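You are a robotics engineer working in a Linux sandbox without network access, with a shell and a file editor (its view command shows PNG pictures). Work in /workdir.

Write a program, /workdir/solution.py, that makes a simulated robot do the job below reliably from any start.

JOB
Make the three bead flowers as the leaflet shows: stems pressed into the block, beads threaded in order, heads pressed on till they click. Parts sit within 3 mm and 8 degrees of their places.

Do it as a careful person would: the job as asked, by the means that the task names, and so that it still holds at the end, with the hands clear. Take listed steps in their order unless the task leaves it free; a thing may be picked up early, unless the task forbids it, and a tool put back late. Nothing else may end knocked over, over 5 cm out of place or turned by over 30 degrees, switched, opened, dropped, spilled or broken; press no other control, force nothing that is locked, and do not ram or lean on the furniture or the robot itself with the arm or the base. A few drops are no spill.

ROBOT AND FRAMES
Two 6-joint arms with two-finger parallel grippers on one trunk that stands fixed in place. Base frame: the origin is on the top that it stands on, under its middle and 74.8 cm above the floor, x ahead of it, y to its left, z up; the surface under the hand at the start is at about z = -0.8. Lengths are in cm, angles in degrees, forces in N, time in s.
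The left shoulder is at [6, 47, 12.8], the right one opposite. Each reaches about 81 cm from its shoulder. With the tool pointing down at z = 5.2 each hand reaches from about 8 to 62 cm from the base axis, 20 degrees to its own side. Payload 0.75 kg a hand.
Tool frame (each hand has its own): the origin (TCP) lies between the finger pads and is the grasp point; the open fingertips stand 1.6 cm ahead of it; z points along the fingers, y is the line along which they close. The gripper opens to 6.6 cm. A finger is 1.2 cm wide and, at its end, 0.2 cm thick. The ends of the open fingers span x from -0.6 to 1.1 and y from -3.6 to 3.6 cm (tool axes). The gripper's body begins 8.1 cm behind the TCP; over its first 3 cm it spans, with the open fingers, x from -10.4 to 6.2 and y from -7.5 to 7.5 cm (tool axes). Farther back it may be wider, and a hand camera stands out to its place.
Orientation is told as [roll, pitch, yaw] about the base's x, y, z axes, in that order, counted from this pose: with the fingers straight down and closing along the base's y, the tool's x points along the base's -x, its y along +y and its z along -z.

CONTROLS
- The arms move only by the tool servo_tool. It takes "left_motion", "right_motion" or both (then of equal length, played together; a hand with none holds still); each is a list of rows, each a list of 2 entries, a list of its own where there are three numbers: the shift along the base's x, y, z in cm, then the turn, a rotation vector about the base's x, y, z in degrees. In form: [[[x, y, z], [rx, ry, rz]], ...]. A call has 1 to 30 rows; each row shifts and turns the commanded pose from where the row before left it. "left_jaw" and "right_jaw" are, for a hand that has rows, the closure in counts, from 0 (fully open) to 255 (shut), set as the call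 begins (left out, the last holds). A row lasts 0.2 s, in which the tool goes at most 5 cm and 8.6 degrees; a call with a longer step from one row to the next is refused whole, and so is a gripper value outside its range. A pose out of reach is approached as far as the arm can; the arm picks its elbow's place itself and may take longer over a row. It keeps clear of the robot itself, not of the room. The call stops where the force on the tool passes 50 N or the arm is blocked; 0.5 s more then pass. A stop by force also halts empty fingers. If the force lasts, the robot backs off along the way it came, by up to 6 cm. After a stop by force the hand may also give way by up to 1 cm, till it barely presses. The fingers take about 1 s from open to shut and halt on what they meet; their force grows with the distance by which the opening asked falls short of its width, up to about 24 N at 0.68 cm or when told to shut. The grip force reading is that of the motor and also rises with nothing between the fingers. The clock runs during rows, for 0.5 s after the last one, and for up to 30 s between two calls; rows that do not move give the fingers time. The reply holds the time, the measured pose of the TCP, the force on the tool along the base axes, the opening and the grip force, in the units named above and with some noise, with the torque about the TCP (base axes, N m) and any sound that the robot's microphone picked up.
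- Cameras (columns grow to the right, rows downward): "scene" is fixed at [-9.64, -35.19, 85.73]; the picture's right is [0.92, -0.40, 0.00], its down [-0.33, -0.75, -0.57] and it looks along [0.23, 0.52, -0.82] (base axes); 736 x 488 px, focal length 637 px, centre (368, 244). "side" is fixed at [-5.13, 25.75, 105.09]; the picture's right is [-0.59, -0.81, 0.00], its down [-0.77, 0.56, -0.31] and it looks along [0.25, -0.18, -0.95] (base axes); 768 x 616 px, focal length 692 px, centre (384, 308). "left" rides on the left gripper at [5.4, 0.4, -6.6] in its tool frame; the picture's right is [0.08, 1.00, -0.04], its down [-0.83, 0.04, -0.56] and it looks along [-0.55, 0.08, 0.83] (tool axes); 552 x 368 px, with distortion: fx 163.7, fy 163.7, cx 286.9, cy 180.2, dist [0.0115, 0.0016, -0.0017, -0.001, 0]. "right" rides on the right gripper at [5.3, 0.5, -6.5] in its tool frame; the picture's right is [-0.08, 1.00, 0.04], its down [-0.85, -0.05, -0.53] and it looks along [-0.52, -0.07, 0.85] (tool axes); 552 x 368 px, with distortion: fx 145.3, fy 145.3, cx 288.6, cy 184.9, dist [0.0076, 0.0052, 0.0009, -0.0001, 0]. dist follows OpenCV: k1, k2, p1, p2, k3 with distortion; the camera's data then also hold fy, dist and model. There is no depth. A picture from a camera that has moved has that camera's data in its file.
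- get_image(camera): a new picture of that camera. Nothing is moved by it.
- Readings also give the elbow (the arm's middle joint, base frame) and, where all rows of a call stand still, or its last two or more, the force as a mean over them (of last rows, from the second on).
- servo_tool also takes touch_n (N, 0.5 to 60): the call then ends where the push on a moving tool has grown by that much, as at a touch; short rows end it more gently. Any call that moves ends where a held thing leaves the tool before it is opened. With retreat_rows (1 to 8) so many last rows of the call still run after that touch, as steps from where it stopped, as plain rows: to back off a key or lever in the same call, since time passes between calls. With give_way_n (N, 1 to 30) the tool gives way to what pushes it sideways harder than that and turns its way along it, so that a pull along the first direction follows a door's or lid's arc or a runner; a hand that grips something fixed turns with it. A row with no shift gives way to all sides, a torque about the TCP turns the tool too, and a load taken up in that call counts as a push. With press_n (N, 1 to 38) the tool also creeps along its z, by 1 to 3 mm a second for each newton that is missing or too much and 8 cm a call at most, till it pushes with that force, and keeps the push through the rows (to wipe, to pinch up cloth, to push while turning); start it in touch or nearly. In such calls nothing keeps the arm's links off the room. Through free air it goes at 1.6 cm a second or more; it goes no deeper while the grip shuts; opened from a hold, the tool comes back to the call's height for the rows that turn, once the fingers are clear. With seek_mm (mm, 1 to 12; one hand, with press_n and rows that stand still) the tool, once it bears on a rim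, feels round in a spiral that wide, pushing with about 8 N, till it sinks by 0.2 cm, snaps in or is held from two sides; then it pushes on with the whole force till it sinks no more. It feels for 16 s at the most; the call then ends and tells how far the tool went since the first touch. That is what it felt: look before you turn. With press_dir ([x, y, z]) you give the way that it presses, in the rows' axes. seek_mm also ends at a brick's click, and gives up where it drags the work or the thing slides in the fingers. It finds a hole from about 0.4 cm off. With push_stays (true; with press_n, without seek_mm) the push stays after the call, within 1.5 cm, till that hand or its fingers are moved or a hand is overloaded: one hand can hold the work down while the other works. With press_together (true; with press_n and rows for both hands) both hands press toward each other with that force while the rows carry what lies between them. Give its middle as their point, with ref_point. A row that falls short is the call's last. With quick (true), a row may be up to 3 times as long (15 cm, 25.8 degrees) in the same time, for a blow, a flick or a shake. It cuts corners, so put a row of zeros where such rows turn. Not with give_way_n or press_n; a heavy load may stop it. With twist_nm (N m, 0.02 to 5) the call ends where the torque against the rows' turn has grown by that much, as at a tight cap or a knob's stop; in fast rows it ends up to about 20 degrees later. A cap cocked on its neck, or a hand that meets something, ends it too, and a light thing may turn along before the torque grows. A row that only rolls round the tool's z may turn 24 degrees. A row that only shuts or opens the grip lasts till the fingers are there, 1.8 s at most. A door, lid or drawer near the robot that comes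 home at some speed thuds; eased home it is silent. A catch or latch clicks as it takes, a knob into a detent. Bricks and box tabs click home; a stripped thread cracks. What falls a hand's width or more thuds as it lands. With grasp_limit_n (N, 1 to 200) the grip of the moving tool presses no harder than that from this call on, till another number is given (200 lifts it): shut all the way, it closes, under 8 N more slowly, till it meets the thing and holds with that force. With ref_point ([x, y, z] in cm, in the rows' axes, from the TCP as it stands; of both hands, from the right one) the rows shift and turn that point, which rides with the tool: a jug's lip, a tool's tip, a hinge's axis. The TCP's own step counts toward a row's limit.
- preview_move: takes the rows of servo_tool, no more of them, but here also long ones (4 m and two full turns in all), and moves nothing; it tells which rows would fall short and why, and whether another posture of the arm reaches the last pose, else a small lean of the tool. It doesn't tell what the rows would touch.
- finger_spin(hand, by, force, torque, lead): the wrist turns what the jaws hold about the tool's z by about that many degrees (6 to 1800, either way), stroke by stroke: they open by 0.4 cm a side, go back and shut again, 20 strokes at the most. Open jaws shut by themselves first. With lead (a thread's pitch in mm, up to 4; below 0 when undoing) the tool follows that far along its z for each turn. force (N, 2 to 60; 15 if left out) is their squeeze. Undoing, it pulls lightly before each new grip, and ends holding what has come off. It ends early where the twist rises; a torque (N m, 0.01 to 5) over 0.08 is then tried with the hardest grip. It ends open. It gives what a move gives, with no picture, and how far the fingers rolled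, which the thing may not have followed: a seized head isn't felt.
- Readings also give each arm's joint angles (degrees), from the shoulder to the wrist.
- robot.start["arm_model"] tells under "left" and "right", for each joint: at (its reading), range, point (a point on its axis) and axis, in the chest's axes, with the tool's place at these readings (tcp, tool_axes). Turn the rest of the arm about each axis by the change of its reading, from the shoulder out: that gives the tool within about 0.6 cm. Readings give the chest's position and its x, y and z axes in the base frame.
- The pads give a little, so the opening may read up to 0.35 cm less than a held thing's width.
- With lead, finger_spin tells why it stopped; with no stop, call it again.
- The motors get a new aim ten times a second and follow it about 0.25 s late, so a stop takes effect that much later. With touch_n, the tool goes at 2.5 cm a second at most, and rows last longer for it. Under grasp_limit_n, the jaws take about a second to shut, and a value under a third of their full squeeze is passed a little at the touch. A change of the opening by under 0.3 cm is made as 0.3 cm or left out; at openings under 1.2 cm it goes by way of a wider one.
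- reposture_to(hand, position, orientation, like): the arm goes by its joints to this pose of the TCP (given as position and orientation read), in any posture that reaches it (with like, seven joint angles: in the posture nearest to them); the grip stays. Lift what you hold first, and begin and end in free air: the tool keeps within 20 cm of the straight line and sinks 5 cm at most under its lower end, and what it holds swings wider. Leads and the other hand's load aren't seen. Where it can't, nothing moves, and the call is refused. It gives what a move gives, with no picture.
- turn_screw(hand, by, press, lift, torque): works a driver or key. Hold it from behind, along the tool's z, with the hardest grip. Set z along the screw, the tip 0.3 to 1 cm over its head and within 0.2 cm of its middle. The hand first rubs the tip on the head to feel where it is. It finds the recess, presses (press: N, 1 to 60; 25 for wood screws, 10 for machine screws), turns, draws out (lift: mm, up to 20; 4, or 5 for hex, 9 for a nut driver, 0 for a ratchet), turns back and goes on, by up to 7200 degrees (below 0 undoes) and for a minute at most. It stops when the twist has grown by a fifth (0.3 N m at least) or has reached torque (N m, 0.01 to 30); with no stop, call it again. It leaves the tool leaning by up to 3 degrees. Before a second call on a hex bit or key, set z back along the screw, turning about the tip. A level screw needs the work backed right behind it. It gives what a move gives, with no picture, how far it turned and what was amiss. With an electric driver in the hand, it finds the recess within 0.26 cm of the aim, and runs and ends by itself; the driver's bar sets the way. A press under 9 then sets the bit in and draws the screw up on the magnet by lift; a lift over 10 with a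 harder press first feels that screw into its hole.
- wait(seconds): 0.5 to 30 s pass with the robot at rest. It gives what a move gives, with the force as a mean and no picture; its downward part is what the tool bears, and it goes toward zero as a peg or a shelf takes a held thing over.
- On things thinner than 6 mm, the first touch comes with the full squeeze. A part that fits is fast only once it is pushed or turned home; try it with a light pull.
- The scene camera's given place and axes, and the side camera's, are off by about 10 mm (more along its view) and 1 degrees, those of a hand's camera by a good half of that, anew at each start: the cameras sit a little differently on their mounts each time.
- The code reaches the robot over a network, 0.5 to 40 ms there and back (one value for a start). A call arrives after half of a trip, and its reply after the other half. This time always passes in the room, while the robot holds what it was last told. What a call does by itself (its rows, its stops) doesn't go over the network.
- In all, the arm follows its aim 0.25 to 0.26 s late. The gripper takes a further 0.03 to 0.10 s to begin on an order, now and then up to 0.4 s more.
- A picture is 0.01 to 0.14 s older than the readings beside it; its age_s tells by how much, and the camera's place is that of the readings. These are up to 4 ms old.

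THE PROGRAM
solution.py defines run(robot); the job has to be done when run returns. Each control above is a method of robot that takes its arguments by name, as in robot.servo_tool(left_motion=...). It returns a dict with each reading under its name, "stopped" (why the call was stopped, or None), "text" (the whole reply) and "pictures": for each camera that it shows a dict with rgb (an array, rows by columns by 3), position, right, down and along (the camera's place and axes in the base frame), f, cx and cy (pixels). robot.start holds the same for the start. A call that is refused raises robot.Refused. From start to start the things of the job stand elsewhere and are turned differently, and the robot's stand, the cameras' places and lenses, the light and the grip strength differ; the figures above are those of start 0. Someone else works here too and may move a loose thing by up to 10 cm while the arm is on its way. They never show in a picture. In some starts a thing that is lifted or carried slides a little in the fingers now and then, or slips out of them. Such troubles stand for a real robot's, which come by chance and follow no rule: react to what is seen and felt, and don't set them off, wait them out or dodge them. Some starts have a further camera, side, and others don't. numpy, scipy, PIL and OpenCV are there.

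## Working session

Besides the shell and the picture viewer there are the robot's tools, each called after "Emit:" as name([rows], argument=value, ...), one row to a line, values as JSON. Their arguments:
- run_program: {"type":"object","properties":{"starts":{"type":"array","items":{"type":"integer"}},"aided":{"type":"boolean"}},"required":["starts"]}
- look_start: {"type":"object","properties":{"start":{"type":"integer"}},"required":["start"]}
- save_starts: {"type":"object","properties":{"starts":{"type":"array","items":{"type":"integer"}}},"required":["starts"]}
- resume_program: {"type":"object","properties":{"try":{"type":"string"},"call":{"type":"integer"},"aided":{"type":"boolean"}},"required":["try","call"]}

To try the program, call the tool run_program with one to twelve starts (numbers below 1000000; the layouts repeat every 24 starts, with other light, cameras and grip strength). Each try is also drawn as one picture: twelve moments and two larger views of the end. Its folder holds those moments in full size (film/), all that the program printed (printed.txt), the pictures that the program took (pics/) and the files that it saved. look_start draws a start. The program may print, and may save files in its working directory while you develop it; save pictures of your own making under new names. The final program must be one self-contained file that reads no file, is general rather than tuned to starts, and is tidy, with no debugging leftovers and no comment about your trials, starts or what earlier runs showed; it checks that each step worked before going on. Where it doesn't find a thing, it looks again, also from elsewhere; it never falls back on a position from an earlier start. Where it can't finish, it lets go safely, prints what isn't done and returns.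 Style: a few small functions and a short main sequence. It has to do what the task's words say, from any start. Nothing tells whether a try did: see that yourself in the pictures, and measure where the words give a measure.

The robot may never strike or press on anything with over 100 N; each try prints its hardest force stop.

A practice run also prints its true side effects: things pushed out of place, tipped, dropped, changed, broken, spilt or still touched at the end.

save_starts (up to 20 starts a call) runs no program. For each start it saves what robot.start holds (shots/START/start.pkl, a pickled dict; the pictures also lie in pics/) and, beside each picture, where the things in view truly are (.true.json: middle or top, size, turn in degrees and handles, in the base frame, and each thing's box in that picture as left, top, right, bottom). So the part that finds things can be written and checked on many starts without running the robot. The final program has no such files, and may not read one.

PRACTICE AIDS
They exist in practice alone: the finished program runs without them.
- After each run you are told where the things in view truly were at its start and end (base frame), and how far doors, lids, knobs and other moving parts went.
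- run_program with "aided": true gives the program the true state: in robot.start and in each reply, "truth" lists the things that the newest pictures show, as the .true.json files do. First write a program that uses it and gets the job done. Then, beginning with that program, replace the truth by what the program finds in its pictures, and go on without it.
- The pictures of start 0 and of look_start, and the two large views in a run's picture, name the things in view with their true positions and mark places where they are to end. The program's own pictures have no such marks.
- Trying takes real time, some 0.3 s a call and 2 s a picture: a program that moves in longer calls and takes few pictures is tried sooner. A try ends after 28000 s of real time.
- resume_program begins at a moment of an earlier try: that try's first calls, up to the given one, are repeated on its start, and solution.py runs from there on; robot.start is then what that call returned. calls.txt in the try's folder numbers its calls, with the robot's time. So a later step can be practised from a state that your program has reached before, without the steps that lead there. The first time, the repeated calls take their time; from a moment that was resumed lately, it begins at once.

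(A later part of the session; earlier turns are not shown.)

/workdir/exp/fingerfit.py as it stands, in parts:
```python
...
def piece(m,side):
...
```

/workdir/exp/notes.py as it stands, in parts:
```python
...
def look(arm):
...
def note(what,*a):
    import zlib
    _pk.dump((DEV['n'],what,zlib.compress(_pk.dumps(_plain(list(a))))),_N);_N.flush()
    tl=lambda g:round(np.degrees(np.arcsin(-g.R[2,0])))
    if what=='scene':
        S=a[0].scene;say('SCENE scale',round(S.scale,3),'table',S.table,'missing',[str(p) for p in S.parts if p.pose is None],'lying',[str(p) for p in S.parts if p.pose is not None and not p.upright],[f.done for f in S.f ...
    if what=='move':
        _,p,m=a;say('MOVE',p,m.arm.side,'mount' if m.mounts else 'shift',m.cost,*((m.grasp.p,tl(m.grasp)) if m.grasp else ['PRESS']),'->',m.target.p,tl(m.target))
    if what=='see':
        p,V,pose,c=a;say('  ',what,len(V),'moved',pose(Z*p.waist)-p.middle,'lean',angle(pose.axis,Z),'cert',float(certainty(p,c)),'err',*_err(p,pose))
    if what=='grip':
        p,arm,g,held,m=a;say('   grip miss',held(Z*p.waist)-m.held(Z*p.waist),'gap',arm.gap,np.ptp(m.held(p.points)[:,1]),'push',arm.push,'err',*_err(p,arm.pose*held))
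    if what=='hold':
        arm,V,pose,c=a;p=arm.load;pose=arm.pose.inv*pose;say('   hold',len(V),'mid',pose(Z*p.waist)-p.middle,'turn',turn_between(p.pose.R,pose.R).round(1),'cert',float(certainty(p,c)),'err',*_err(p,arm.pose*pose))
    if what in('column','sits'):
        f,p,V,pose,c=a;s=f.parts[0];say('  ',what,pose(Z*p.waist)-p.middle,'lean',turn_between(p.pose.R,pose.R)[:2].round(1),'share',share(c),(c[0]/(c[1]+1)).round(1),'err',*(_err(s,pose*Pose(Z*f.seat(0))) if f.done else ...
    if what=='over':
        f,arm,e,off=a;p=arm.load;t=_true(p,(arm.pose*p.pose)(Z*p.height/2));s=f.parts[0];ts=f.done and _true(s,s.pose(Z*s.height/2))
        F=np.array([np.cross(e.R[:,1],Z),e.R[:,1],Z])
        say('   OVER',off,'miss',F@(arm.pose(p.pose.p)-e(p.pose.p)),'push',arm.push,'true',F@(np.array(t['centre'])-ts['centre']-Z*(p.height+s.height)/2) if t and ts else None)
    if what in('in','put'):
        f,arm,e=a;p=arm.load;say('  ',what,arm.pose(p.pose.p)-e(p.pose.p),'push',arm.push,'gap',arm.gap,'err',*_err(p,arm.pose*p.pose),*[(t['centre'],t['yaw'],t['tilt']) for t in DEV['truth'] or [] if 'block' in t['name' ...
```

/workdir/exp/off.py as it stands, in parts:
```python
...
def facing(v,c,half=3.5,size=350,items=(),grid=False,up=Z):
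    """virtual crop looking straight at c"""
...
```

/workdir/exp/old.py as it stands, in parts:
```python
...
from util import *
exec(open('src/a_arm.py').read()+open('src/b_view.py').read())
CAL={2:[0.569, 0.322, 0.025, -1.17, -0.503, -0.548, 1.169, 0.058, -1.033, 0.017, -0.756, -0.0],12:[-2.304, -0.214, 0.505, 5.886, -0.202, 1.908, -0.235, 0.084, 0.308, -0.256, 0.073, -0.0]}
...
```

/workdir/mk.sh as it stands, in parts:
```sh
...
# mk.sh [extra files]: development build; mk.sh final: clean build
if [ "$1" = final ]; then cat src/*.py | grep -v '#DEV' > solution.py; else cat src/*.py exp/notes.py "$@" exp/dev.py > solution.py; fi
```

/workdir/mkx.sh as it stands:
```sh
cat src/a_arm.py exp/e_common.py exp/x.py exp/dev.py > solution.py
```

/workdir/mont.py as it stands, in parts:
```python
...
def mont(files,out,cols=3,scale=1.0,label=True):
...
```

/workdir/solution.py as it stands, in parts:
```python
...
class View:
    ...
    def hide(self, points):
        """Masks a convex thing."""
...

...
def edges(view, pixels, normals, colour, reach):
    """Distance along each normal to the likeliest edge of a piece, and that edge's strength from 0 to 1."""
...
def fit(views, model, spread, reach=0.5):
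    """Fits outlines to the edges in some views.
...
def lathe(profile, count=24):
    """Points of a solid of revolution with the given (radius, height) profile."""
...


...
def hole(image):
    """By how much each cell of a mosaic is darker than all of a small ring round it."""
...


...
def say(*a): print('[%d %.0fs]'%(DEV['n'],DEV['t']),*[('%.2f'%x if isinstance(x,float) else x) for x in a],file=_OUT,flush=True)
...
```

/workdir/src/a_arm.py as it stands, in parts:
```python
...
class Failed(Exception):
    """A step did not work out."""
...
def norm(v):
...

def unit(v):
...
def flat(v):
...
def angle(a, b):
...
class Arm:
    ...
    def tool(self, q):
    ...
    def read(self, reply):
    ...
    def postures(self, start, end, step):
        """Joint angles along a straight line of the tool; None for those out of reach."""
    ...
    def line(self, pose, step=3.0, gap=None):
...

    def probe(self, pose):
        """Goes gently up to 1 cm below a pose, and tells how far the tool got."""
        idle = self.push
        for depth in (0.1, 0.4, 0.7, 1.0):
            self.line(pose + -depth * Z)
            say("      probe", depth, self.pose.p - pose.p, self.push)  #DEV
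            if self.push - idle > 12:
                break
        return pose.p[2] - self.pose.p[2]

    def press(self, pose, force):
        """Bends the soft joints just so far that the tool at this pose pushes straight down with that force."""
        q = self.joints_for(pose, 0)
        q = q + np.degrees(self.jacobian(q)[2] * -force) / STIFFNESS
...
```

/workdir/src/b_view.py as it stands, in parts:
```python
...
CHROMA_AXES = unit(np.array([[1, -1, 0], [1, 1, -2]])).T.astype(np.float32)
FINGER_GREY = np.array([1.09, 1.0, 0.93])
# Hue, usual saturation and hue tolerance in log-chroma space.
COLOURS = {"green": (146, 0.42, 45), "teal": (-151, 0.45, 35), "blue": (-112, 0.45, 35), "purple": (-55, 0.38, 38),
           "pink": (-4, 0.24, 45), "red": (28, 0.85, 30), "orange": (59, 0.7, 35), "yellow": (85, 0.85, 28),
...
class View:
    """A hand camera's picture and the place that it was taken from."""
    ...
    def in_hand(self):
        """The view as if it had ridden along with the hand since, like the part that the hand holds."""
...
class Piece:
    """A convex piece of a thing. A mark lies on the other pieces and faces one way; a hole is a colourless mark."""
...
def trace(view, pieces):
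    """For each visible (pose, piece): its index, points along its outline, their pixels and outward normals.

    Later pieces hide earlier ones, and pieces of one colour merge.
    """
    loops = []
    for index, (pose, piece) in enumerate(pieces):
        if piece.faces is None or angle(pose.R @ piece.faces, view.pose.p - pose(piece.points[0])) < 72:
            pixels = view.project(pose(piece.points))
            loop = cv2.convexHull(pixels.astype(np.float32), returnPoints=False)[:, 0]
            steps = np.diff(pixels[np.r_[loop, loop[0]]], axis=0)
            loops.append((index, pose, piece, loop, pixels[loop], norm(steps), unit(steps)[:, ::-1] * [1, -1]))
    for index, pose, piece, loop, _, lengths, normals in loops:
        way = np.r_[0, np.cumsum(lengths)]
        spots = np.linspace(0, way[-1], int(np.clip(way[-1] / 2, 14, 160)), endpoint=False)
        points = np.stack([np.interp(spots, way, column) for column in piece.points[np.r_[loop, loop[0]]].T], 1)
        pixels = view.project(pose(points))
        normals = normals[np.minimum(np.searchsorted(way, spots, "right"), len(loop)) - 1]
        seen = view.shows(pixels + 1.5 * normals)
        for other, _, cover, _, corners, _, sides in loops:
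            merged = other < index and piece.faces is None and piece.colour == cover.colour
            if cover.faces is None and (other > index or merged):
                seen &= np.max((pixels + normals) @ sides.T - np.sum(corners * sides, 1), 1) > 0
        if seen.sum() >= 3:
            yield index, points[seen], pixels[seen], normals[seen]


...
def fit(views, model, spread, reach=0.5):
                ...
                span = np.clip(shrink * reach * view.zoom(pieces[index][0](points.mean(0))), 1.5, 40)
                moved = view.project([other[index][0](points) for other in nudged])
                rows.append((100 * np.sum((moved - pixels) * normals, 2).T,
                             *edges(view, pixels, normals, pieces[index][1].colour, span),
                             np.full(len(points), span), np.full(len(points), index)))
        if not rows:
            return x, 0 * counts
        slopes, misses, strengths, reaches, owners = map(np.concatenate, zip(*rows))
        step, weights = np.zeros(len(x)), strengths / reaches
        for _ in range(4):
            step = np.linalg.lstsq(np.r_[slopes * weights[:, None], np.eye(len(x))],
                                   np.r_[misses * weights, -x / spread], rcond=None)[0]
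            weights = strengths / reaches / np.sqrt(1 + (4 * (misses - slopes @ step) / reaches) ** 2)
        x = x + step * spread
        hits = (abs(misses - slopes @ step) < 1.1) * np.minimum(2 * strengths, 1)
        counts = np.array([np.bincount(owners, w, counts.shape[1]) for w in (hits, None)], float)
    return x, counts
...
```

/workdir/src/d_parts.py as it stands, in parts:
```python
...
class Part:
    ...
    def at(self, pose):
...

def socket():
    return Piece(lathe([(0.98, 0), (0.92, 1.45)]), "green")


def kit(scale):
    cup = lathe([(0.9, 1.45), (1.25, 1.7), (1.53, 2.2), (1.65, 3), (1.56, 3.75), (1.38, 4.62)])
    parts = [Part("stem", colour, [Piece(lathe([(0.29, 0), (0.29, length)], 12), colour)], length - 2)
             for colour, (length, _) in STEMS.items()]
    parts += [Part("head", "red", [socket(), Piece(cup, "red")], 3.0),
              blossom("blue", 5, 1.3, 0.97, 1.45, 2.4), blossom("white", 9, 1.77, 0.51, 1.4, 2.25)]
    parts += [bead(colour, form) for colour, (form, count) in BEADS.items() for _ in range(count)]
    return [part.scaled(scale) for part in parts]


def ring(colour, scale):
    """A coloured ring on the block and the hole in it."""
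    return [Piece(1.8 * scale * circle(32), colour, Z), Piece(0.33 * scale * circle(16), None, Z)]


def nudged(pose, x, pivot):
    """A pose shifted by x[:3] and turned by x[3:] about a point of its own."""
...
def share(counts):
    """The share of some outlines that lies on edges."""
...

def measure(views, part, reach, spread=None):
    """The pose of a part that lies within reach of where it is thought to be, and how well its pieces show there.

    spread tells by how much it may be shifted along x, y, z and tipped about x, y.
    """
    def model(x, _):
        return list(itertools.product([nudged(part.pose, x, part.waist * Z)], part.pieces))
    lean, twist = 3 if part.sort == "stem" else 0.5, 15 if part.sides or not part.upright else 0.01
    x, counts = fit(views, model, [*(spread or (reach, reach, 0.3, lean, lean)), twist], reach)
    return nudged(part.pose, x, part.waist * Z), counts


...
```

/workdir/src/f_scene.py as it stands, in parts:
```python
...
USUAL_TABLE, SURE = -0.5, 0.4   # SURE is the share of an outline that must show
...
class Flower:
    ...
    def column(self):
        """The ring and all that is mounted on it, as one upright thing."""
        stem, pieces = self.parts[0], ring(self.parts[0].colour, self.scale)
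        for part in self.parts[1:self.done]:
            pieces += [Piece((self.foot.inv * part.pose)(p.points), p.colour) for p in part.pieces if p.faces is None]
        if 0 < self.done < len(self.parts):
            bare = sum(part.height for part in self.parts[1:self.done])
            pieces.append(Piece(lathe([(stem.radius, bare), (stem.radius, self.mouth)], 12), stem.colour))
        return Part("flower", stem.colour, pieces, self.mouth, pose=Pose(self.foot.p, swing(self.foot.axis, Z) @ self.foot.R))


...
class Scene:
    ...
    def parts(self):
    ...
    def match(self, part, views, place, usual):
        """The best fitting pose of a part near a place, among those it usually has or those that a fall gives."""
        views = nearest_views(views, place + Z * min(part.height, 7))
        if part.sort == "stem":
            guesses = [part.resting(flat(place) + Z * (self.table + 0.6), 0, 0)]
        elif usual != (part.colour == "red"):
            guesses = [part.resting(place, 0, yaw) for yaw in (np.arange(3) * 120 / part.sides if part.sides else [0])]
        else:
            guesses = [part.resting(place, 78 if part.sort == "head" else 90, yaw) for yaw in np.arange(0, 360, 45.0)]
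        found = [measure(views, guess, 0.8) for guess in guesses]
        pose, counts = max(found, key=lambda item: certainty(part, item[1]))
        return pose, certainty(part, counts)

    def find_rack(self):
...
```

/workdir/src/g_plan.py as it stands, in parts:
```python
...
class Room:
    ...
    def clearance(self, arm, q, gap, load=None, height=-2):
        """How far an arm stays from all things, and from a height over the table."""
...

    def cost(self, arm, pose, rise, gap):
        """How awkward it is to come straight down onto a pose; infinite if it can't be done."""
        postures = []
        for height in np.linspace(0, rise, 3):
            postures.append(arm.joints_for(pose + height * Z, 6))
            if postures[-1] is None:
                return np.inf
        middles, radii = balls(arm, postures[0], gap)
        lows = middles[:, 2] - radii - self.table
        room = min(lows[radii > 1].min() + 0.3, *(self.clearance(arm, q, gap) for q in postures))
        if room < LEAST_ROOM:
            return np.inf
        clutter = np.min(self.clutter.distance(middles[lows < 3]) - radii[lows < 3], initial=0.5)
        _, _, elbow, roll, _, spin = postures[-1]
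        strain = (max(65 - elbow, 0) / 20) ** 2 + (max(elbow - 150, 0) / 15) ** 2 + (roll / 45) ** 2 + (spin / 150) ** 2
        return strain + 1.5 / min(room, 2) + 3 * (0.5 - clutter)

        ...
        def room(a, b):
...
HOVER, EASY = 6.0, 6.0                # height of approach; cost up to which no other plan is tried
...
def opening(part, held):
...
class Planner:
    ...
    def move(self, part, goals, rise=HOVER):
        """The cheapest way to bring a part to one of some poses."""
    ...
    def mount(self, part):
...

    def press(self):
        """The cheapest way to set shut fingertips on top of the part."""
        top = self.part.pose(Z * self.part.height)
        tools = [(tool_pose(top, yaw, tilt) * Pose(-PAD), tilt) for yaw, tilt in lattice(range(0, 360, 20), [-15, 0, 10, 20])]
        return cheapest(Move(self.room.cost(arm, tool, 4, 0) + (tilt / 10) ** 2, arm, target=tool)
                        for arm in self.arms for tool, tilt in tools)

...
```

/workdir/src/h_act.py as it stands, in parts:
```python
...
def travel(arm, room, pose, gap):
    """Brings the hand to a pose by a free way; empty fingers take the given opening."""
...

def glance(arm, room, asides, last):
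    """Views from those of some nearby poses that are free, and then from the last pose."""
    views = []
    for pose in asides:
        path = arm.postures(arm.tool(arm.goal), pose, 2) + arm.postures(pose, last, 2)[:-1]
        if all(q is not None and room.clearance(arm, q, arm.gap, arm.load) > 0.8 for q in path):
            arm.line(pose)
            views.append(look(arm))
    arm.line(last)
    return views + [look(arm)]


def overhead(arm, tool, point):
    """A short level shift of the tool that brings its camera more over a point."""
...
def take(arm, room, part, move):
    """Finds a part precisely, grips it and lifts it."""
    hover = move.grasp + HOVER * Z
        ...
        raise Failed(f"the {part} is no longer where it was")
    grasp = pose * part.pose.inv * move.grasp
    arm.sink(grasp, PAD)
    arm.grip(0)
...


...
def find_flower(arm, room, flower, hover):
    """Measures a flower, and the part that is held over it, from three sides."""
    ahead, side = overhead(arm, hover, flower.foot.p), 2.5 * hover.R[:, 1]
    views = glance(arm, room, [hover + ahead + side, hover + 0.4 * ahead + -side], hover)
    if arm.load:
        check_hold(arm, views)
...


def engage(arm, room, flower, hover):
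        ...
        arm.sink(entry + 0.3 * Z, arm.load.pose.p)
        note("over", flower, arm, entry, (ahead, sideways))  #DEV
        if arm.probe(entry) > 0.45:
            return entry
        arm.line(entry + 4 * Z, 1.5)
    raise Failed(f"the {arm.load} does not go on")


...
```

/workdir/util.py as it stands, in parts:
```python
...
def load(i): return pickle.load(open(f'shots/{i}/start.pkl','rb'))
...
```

```bash
cd /workdir && export OMP_NUM_THREADS=1 OPENBLAS_NUM_THREADS=1 && for r in 81 75; do grep -E 'probe|OVER| in |sits' runs/024_start$r/out.txt | sed -n '8,60p' | cut -c1-100 | sed 's/^\[[0-9]* [0-9]*s\] *probe/ |/' | tr -d '\n' | sed 's/\(\[[0-9]* [0-9]*s\]\)/\n\1/g'; done
cat >> exp/off.py <<'E'
import zlib
def notes(run):
    """yields (call number, what, args, reply) of a run"""
    if '/' not in run: run=sorted(glob.glob(f'runs/{run}*'))[0]
    L=[]
    with open(run+'/log.pkl','rb') as f:
        while True:
            try: L.append(pickle.load(f))
            except Exception: break
    A={}
    def back(o):
        if isinstance(o,tuple) and len(o)==2 and o[0]=='View':
            n,k,r=L[o[1]];a=A[k['camera']];a.read(next(x[2] for x in L[o[1]::-1] if 'left_position' in x[2]))
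            p=r['pictures'][k['camera']];v=View(dict(p,rgb=cv2.imdecode(p['rgb'],1)),a);v.n=o[1];return v
        if isinstance(o,tuple) and len(o)==2 and isinstance(o[1],dict):
            x=object.__new__(globals()[o[0]]);vars(x).update(back(o[1]));return x
        if isinstance(o,dict): return {k:back(v) for k,v in o.items()}
        if isinstance(o,list): return [back(v) for v in o]
        return o
    with open(run+'/notes.pkl','rb') as f:
        while True:
            try: n,what,z=pickle.load(f)
            except Exception: break
            get=lambda z=z:back(pickle.loads(zlib.decompress(z)))
            if what=='scene': A.update({a.side:a for a in get()[0].arms})
            yield n,what,get,L
def shown(v,p,c=None,half=3.5,size=300): return facing(v,p.middle if c is None else c,half,size,[(p.pose,x) for x in p.pieces])
E
cat > tmp/t.py <<'E'
exec(open('exp/off.py').read())
ims=[]
for run,ns in ('024_start81',(117,)),('024_start75',(64,132,196)):
  for n,w,get,L in notes(run):
    if n in ns and w=='hold':
        arm,V,pose,c=get();p=arm.load.at(pose)
        ims+=[shown(V[0].in_hand(),p,pose(Z*p.height*.65),2.5),shown(V[0].in_hand(),p,pose.p,1)]
    if n in ns and w=='column':
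        f,p,V,pose,c=get();ims+=[shown(v,p.at(pose),None,2.5) for v in V]
mont(ims,'tmp/a.png',5)
E
python tmp/t.py
```

```text
[122 133s]    OVER (0, 0) miss [-0.08 -0.12  0.31] push 2.90 true None | 0.10 [-0.05  0.07 -0.16] 1.80 | 0.40 [-0.04  0.04 -0.36] 6.80 | 0.70 [ 0.02 -0.12 -0.37] 9.60 | 1.00 [ 0.08 -0.29 -0.39] 13.70
[138 145s]    OVER (0.13, 0) miss [0.01 0.04 0.23] push 1.80 true None | 0.10 [ 0.04  0.04 -0.14] 2.10 | 0.40 [ 0.02  0.09 -0.42] 1.80 | 0.70 [ 0.08 -0.03 -0.47] 6.20 | 1.00 [ 0.15 -0.23 -0.47] 11.30
[143 149s]    in [ 0.57 -1.45  1.55] push 19.80 gap 0.53 err [nan nan nan] None ([18.7, 21.6, 1.0], 
[146 152s]    sits [-0.05 -0.07 -0.  ] lean [ 0.2 -0.3] share 0.87 [1.  0.9 0.8] err [nan nan nan] N | 0.40 [-0.03  0.05 -0.4 ] 2.30 | 0.70 [-0.01  0.03 -0.68] 3.20 | 1.00 [ 0.01  0.01 -0.97] 2.20
[90 107s]    in [-0.06  0.05  0.03] push 2.20 gap 0.49 err [-0.4   0.33 -0.28] 1 ([36.2, 21.4, 0.9],
[93 110s]    sits [ 0.02 -0.01  0.05] lean [0.2 0.1] share 0.82 [1.  0.4 0.8] err [-0.41  0.37 -0.05
[137 151s]    OVER (0, 0) miss [-0.05  0.06  0.17] push 2.20 true None | 0.10 [ 0.04  0.03 -0.12] 1.10 | 0.40 [ 0.02  0.04 -0.24] 8.30 | 0.70 [ 0.14 -0.06 -0.25] 10.20 | 1.00 [ 0.23 -0.17 -0.26] 14.00
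[153 164s]    OVER (0.13, 0) miss [ 0.07 -0.14  0.37] push 1.80 true None | 0.10 [-0.09 -0.12 -0.02] 2.20 | 0.40 [-0.09 -0.1  -0.28] 3.00 | 0.70 [-0.04 -0.18 -0.28] 8.40 | 1.00 [ 0.05 -0.28 -0.29] 13.40
[169 177s]    OVER (-0.13, 0) miss [-0.1  -0.03  0.27] push 1.60 true None | 0.10 [-0.13  0.09 -0.13] 2.00 | 0.40 [-0.12  0.07 -0.32] 4.60 | 0.70 [ 0.03 -0.08 -0.34] 11.20 | 1.00 [ 0.18 -0.22 -0.34] 14.00
[185 190s]    OVER (0, 0.13) miss [-0.02 -0.03  0.34] push 2.00 true None | 0.10 [-0.04  0.02 -0.07] 2.60 | 0.40 [-0.1   0.06 -0.35] 2.40 | 0.70 [-0.02 -0.06 -0.37] 10.10 | 1.00 [ 0.12 -0.19 -0.37] 10.40
[201 203s]    OVER (0, -0.13) miss [ 0.07 -0.    0.23] push 2.10 true None | 0.10 [-0.14  0.07 -0.17] 1.90 | 0.40 [-0.09  0.01 -0.41] 2.40 | 0.70 [-0.05 -0.   -0.51] 9.30 | 1.00 [ 0.09 -0.18 -0.52] 12.50
[206 207s]    in [ 1.14 -1.28  1.73] push 22.30 gap 0.51 err [nan nan nan] None ([36.2, 21.4, 0.9], 
[209 209s]    sits [0.18 0.26 0.  ] lean [-1.3  0.7] share 0.76 [1.  0.9 0.6] err [nan nan nan] None
```

View /workdir/tmp/a.png

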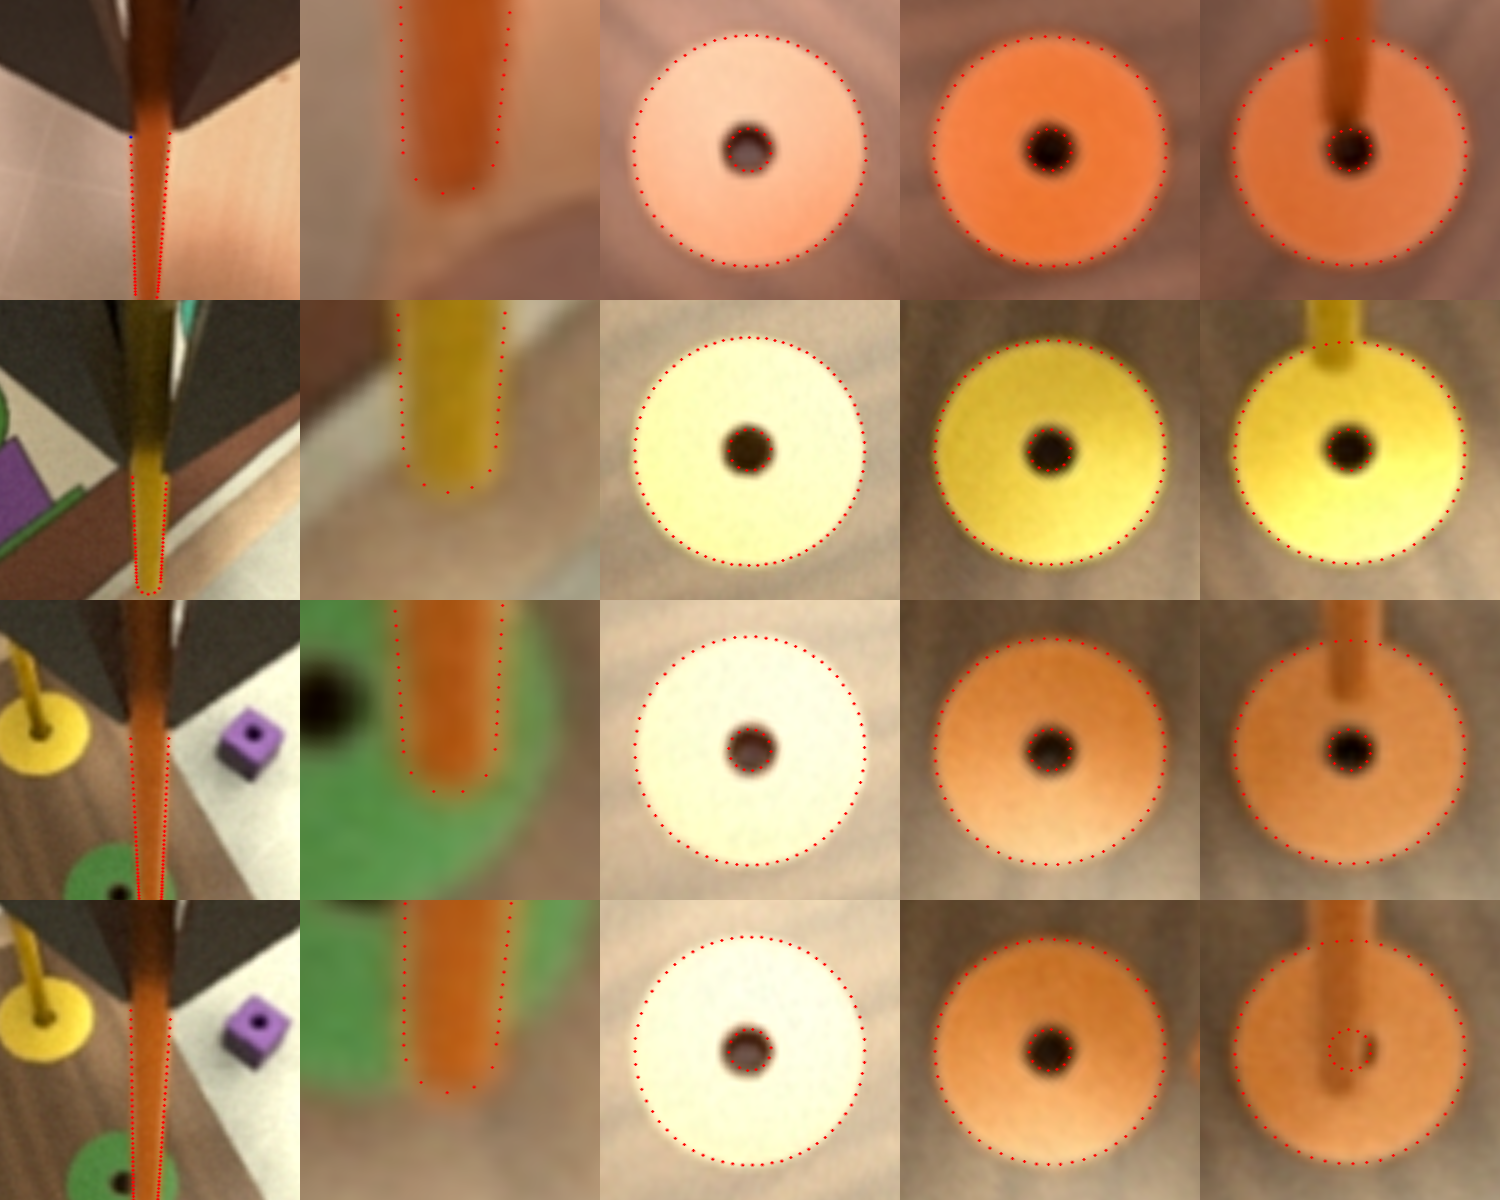

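```bash
cd /workdir && export OMP_NUM_THREADS=1 OPENBLAS_NUM_THREADS=1 && python - <<'E'
p='src/b_view.py';s=open(p).read()
s=s.replace('''        way = np.r_[0, np.cumsum(lengths)]
        spots = np.linspace(0, way[-1], int(np.clip(way[-1] / 2, 14, 160)), endpoint=False)''','''        way = np.r_[0, np.cumsum(lengths + lengths.mean())]
        spots = np.linspace(0, way[-1], int(np.clip(lengths.sum() / 2, 14, 160)), endpoint=False)''')
old=s[s.index("        step, weights = np.zeros(len(x)), strengths / reaches"):s.index("        hits = ")]
s=s.replace(old,'''        slopes = np.c_[slopes, np.full(len(slopes), EDGE_BIAS)]
        step, weights = np.zeros(len(x) + 1), strengths / reaches
        for _ in range(4):
            step = np.linalg.lstsq(np.r_[slopes * weights[:, None], np.eye(len(step))],
                                   np.r_[misses * weights, -x / spread, 0], rcond=None)[0]
            weights = strengths / reaches / np.sqrt(1 + (4 * (misses - slopes @ step) / reaches) ** 2)
        x = x + step[:-1] * spread
''')
s=s.replace("FINGER_GREY = np.array([1.09, 1.0, 0.93])\n","FINGER_GREY = np.array([1.09, 1.0, 0.93])\nEDGE_BIAS = 0.5   # pixels by which blur may make all outlines look wider or narrower\n")
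open(p,'w').write(s)
p='src/d_parts.py';s=open(p).read()
s=s.replace("Piece(0.33 * scale","Piece(0.41 * scale")
open(p,'w').write(s)
E
cat > tmp/t.py <<'E'
exec(open('exp/off.py').read())
ims=[]
for run,ns in ('024_start81',(117,171)),('024_start75',(64,132,196)):
  for n,w,get,L in notes(run):
    if w=='hold':
        arm,V,pose,c=get();p=arm.load.at(arm.pose*arm.load.pose)
        p2,c=measure([v.in_hand() for v in V],p,.8,[.2,.2,.2,2,2]);print(n,p,(p2.p-pose.p)@arm.pose.R,angle(p2.axis,Z).round(1))
        if n in ns: ims+=[shown(V[k].in_hand(),p.at(p2),pose.p,1) for k in (0,2)]
    if n in ns and w=='see':
        p,V,pose,c=get();ims+=[shown(v,p.at(pose),pose(Z*9),7) for v in V]
mont(ims,'tmp/a.png',5)
E
python tmp/t.py
```

```text
66 yellow stem [ 0.04  0.01 -0.04] 1.0
117 orange stem [ 0.05  0.01 -0.06] 1.4
133 orange stem [ 0.07  0.   -0.06] 2.9
64 yellow stem [-0.01 -0.   -0.  ] 0.6
80 yellow stem [ 0.01 -0.01 -0.04] 0.7
132 orange stem [ 0.03 -0.01 -0.02] 0.5
148 orange stem [ 0.02 -0.01  0.  ] 2.1
164 orange stem [ 0.   -0.02  0.01] 2.9
180 orange stem [ 0.   -0.01 -0.03] 5.3
196 orange stem [ 0.01 -0.01 -0.01] 6.2
```

View /workdir/tmp/a.png

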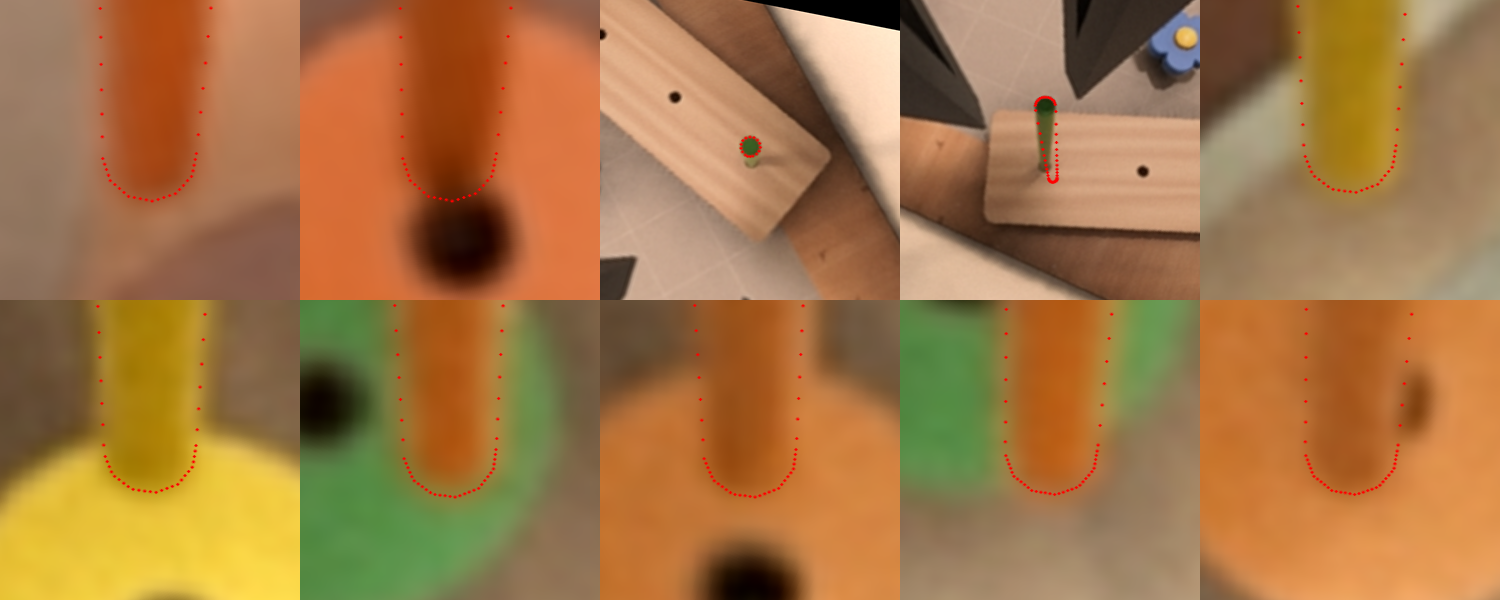

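```bash
cd /workdir && export OMP_NUM_THREADS=1 OPENBLAS_NUM_THREADS=1 && python - <<'E'
p='src/d_parts.py';s=open(p).read()
old=s[s.index('def measure'):]
s=s.replace(old,'''def measure(views, part, reach, spread):
    """The pose of a part that lies within reach of where it is thought to be, and how well its pieces show there.

    spread tells by how much it may be shifted along x, y, z and tipped about x, y.
    """
    def model(x, _):
        return list(itertools.product([nudged(part.pose, x, part.waist * Z)], part.pieces))
    x, counts = fit(views, model, [*spread, 15 if part.sides or not part.upright else 0.01], reach)
    return nudged(part.pose, x, part.waist * Z), counts


def certainty(part, counts):
    """How well a part shows: the mean share of its outlines of each colour, and of its hole, that lies on edges."""
    colours = np.array([str(piece.colour) for piece in part.pieces])
    groups = [counts[:, colours == colour] for colour in set(colours)]
    return np.mean([share(group) for group in groups if group[1].sum() > 0.08 * counts[1].sum()] or [0])


def locate(views, part, reach):
    """The pose of a loose part and how certain it is. A standing stem has its end in a hole."""
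    lean = 0.5
    if part.sort == "stem" and part.upright:
        part, lean = replace(part, pieces=[rod(part.colour, part.radius, 2.6, part.height)]), 1.0
    pose, counts = measure(views, part, reach, [reach, reach, 0.3, lean, lean])
    return pose, certainty(part, counts)
''')
s=s.replace('''def socket():''','''def rod(colour, radius, low, high):
    return Piece(lathe([(radius, low), (radius, high)], 16), colour)


def socket():''').replace('''[Piece(lathe([(0.29, 0), (0.29, length)], 12), colour)], length - 2)
             for''','''[rod(colour, 0.29, 0, length)], length - 2) for''')
open(p,'w').write(s)

p='src/f_scene.py';s=open(p).read()
s=s.replace('''        found = [measure(views, guess, 0.8) for guess in guesses]
        pose, counts = max(found, key=lambda item: certainty(part, item[1]))
        return pose, certainty(part, counts)
''','''        return max((locate(views, guess, 0.8) for guess in guesses), key=lambda found: found[1])
''').replace('''            bare = sum(part.height for part in self.parts[1:self.done])
            pieces.append(Piece(lathe([(stem.radius, bare), (stem.radius, self.mouth)], 12), stem.colour))
''','''            pieces.append(rod(stem.colour, stem.radius, sum(part.height for part in self.parts[1:self.done]), self.mouth))
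''')
open(p,'w').write(s)

p='src/h_act.py';s=open(p).read()
old=s[s.index('def glance'):s.index('    grasp = pose * part.pose.inv')]
s=s.replace(old,'''def glance(arm, room, pose, point):
    """Views of a point from up to two free places beside a pose of the tool, and then from that pose."""
    way, side, views = flat(point - pose(arm.mount.p)), 3 * pose.R[:, 1], []
    ahead = unit(way) * np.clip(norm(way), 4, 6)
    for shift in (ahead + side, 0.4 * ahead - side, ahead - side, side, -side, ahead + 4 * Z, -0.6 * ahead, 4 * Z):
        if len(views) < 2 and room.allows(arm, [arm.tool(arm.goal), pose + shift, pose]):
            arm.line(pose + shift)
            views.append(look(arm))
    arm.line(pose)
    return views + [look(arm)]


def take(arm, room, part, move):
    """Finds a part precisely, grips it and lifts it."""
    travel(arm, room, move.grasp + HOVER * Z, opening(part, move.held))
    views = glance(arm, room, move.grasp + (HOVER - 1) * Z, part.middle)
    pose, shown = locate(views, part, 1.4)
    note("see", part, views, pose, shown)  #DEV
    if shown < SURE:
        raise Failed(f"the {part} is no longer where it was")
''')
s=s.replace('''    ahead, side = overhead(arm, hover, flower.foot.p), 2.5 * hover.R[:, 1]
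    views = glance(arm, room, [hover + ahead + side, hover + 0.4 * ahead + -side], hover)
''','''    views = glance(arm, room, hover, flower.foot.p)
''')
s=s.replace("if arm.probe(entry) > 0.45:",'''if arm.probe(entry) > (0.4 if arm.load.sort == "head" else 0.85):''')
s=s.replace('''        note("over", flower, arm, entry, (ahead, sideways))  #DEV''','''        note("over", flower, arm, entry, (ahead, sideways), [look(arm)])  #DEV''')
s=s.replace('''        arm.line(entry + 4 * Z, 1.5)''','''        note("blocked", flower, arm, entry, [look(arm)])  #DEV
        arm.line(entry + 4 * Z, 1.5)''')
open(p,'w').write(s)

p='src/g_plan.py';s=open(p).read()
s=s.replace('''    def cost(self, arm''','''    def allows(self, arm, poses):
        """Whether the tool can go straight through some poses with room to spare."""
        least = min(self.clearance(arm, arm.goal, arm.gap, arm.load) - 0.3, 1)
        path = [q for a, b in zip(poses, poses[1:]) for q in arm.postures(a, b, 2)][:-1]
        return all(q is not None and self.clearance(arm, q, arm.gap, arm.load) > least for q in path)

    def cost(self, arm''')
open(p,'w').write(s)

p='src/a_arm.py';s=open(p).read()
old=s[s.index('    def probe'):s.index('    def press')]
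s=s.replace(old,'''    def probe(self, pose):
        """Goes gently below a pose till something resists, and tells how far the tool got."""
        idle = self.push
        DEV["probe"] = []  #DEV
        for depth in (0.1, 0.4, 0.7, 1.0, 1.3):
            self.line(pose + -depth * Z)
            DEV["probe"].append(f"{self.pose.p[2] - pose.p[2]:.2f}/{self.push - idle:.0f}")  #DEV
            if self.push - idle > 6:
                break
        say("      probe", *DEV["probe"])  #DEV
        return pose.p[2] - self.pose.p[2]

''')
open(p,'w').write(s)

p='exp/notes.py';s=open(p).read()
s=s.replace("'lean',angle(pose.axis,Z),'cert',float(certainty(p,c))","'lean',angle(pose.axis,Z),'cert',float(c)")
s=s.replace("f,arm,e,off=a;","f,arm,e,off,V=a;")
s=s.replace("""        say('   OVER',off,""","""        V[0].hide(V[0].tool(p.pose(p.points)));c=f.column().at(f.foot);ft,_=measure(V,c,.4,[.3,.3,.001,.01,.01])
        say('   OVER',off,'col',(F@(ft.p-f.foot.p))[:2],""").replace(",'push',arm.push,'true'",",'true'")
open(p,'w').write(s)
E
./mk.sh; python -m py_compile solution.py; python tmp/s.py 'runs/022*'
```

```text
022_start72 9s shift [0.48 0.05 0.09] table 0.14 scale 1.000 [] missing []
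022_start73 9s shift [0.52 0.05 0.16] table 0.10 scale 1.004 [] missing []
022_start74 8s shift [-0.1  -0.19 -0.27] table -0.21 scale 1.004 [] missing []
022_start75 10s shift [-0.52  0.18 -0.08] table -0.06 scale 1.003 [] missing []
022_start76 9s shift [-0.31 -0.41 -0.07] table -0.14 scale 1.002 [] missing []
022_start77 10s shift [-0.56  0.01 -0.02] table 0.01 scale 0.998 [] missing []
022_start78 11s shift [-0.12  0.18 -0.17] table -0.14 scale 1.001 [] missing []
022_start79 10s shift [-0.19 -0.16 -0.15] table -0.06 scale 0.999 [] missing []
022_start80 10s shift [-0.69  0.36 -0.18] table -0.21 scale 1.003 [('pink bead', array([-0.54,  0.3 , -0.17])), ('yellow stem', array([-0.53,  0.34, -0.41])), ('green stem', array([-0.48,  0.53, -0.03]))] missing []
022_start81 10s shift [-0.04 -0.07  0.06] table 0.11 scale 1.001 [] missing []
022_start82 11s shift [-0.54 -0.25 -0.18] table -0.10 scale 1.002 [] missing []
022_start83 9s shift [ 0.14 -0.22 -0.34] table -0.21 scale 0.999 [] missing []
```

Emit:
run_program(starts=[81,75], aided=true)

```text
start 81: the program ran to its end; ended at 169 s after 166 calls; force stops 0; side effects: the hand isn't clear of fl long; picture: runs/025_start81/film.png
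truly, at the start (base frame, cm): flower block middle [18.7, 21.6, 1.0], turned -106.0 degrees; round bead middle [34.7, 20.9, 0.4], turned 147.0 degrees; disc bead middle [31.1, 11.9, -0.1], turned 31.0 degrees; round bead middle [48.4, 53.9, 0.4], turned -104.0 degrees; cube bead middle [8.2, 10.7, 0.3], turned -99.0 degrees; round bead middle [31.3, 6.3, 0.4], turned 1.0 degrees; barrel bead middle [43.9, 37.5, 0.6], turned 174.0 degrees; disc bead middle [25.9, 40.5, -0.1], turned -17.0 degrees; round bead middle [42.6, 17.2, 0.4], turned -24.0 degrees; barrel bead middle [49.6, 12.5, 0.6], turned -150.0 degrees; round bead middle [54.3, 52.0, 0.4], turned -59.0 degrees; cube bead middle [36.5, 1.2, 0.3], turned 167.0 degrees; round bead middle [29.7, -5.7, 0.4], turned 85.0 degrees; short stem middle [21.7, 55.5, 4.8], turned 94.0 degrees; forget-me-not head middle [28.3, 47.6, 0.8], turned -152.0 degrees; long stem middle [33.8, 60.7, 7.3], turned -66.0 degrees
truly, at the end (base frame, cm): flower block middle [18.7, 21.6, 1.0], turned -106.0 degrees; round bead middle [34.7, 20.9, 0.4], turned 147.0 degrees; disc bead middle [31.1, 11.9, -0.1], turned 31.0 degrees; round bead middle [48.4, 53.9, 0.4], turned -104.0 degrees; cube bead middle [8.2, 10.7, 0.3], turned -99.0 degrees; round bead middle [31.3, 6.3, 0.4], turned 1.0 degrees; barrel bead middle [43.9, 37.5, 0.6], turned 174.0 degrees; disc bead middle [25.9, 40.5, -0.1], turned -17.0 degrees; round bead middle [42.6, 17.2, 0.4], turned -24.0 degrees; barrel bead middle [49.6, 12.5, 0.6], turned -150.0 degrees; round bead middle [54.3, 52.0, 0.4], turned -59.0 degrees; cube bead middle [36.5, 1.2, 0.3], turned 167.0 degrees; round bead middle [29.7, -5.7, 0.4], turned 85.0 degrees; short stem middle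 [20.8, 28.8, 5.2], turned 31.0 degrees; forget-me-not head middle [28.3, 47.6, 0.8], turned -152.0 degrees; long stem middle [33.4, 60.6, 7.3], turned -66.0 degrees

start 75: the program ran to its end; ended at 80 s after 60 calls; force stops 0; side effects: fl short is still touched; picture: runs/025_start75/film.png
truly, at the start (base frame, cm): flower block middle [36.2, 21.4, 0.9], turned 168.0 degrees; round bead middle [40.3, 40.3, 0.3], turned 8.0 degrees; disc bead middle [18.4, 3.7, -0.2], turned -74.0 degrees; round bead middle [46.2, -1.4, 0.3], turned 96.0 degrees; cube bead middle [37.3, -7.8, 0.2], turned 119.0 degrees; round bead middle [26.2, 11.4, 0.3], turned 149.0 degrees; barrel bead middle [10.8, -5.4, 0.5], turned 93.0 degrees; disc bead middle [18.2, 60.7, -0.2], turned -39.0 degrees; round bead middle [23.9, 40.8, 0.3], turned 11.0 degrees; barrel bead middle [7.5, 29.3, 0.5], turned 154.0 degrees; round bead middle [17.2, 13.1, 0.3], turned 142.0 degrees; cube bead middle [38.7, 12.4, 0.2], turned 10.0 degrees; round bead middle [30.9, 33.0, 0.3], turned -64.0 degrees; short stem middle [29.8, 55.5, 4.6], turned -80.0 degrees; forget-me-not head middle [36.4, 47.1, 0.7], turned -136.0 degrees; long stem middle [41.2, 61.9, 7.1], turned -60.0 degrees
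truly, at the end (base frame, cm): flower block middle [36.2, 21.4, 0.9], turned 168.0 degrees; round bead middle [40.3, 40.3, 0.3], turned 8.0 degrees; disc bead middle [18.4, 3.7, -0.2], turned -74.0 degrees; round bead middle [46.2, -1.4, 0.3], turned 96.0 degrees; cube bead middle [37.3, -7.8, 0.2], turned 119.0 degrees; round bead middle [26.2, 11.4, 0.3], turned 149.0 degrees; barrel bead middle [10.8, -5.4, 0.5], turned 93.0 degrees; disc bead middle [18.2, 60.7, -0.2], turned -39.0 degrees; round bead middle [23.9, 40.8, 0.3], turned 11.0 degrees; barrel bead middle [7.5, 29.3, 0.5], turned 154.0 degrees; round bead middle [17.2, 13.1, 0.3], turned 142.0 degrees; cube bead middle [38.7, 12.4, 0.2], turned 10.0 degrees; round bead middle [30.9, 33.0, 0.3], turned -64.0 degrees; short stem middle [29.8, 55.4, 4.6], turned -80.0 degrees; forget-me-not head middle [36.4, 47.1, 0.7], turned -136.0 degrees; long stem middle [41.2, 61.9, 7.1], turned -60.0 degrees
```

```bash
cd /workdir && export OMP_NUM_THREADS=1 OPENBLAS_NUM_THREADS=1 && for r in 81 75; do sed -n '/SCENE/,$p' runs/025_start$r/out.txt | grep -E 'probe|OVER|see|TROU|CRASH|grip'| cut -c1-130; done; cat > tmp/t.py <<'E'
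exec(open('exp/off.py').read())
ims=[]
for run in '025_start81',:
  for n,w,get,L in notes(run):
    if w in('over','blocked'):
        f,arm,e,*_,V=get();p=arm.load.at(V[0].tool*arm.load.pose);c=f.column().at(f.foot)
        ims+=[facing(V[0],f.foot.p,2.3,300,[(c.pose,x) for x in c.pieces]+[(p.pose,x) for x in p.pieces])]
    if n>160 and w=='see':
        p,V,pose,c=get();ims+=[shown(v,p.at(pose),pose(Z*9),5) for v in V]
mont(ims,'tmp/a.png',5)
E
python tmp/t.py
```

```text
[54 70s]    see 3 moved [ 0.   -0.05  0.05] lean 1.03 cert 0.91 err [-0.12 -0.2  -0.22] 0
[60 76s]    grip miss [-0.04  0.    0.06] gap 0.50 0.73 push 2.70 err [-0.12 -0.2  -0.22] 0
[74 88s]    OVER (0, 0) col [ 0.01 -0.  ] miss [0.03 0.05 0.32] true None
[79 92s]       probe -0.14/-0 -0.37/0 -0.73/0 -0.97/-0 -1.33/0
[110 118s]    see 3 moved [-0.22  0.05 -0.06] lean 0.21 cert 0.87 err [nan nan nan] None
[116 124s]    grip miss [-0.02 -0.07 -0.04] gap 0.52 0.68 push 2.30 err [nan nan nan] None
[130 137s]    OVER (0, 0) col [0.01 0.02] miss [-0.02  0.05  0.26] true None
[135 141s]       probe -0.03/1 -0.38/2 -0.66/1 -0.98/1 -1.29/1
[166 168s]    see 3 moved [-0.63 -0.08  0.01] lean 1.38 cert 0.37 err [-0.31 -0.1  -0.07] 0
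[166 168s] TROUBLE with the green stem: the green stem is no longer where it was
[166 168s] CRASH the green stem is no longer where it was
[54 74s]    see 3 moved [-0.   -0.01  0.01] lean 1.36 cert 0.86 err [-0.78  0.1  -0.26] 0
[60 80s]    grip miss [-0.01  0.1  -0.19] gap 0.49 0.83 push 0.30 err [-0.78  0.2  -0.26] 1
[60 80s] TROUBLE with the yellow stem: the fingers missed the yellow stem
[60 80s] CRASH the fingers missed the yellow stem
```

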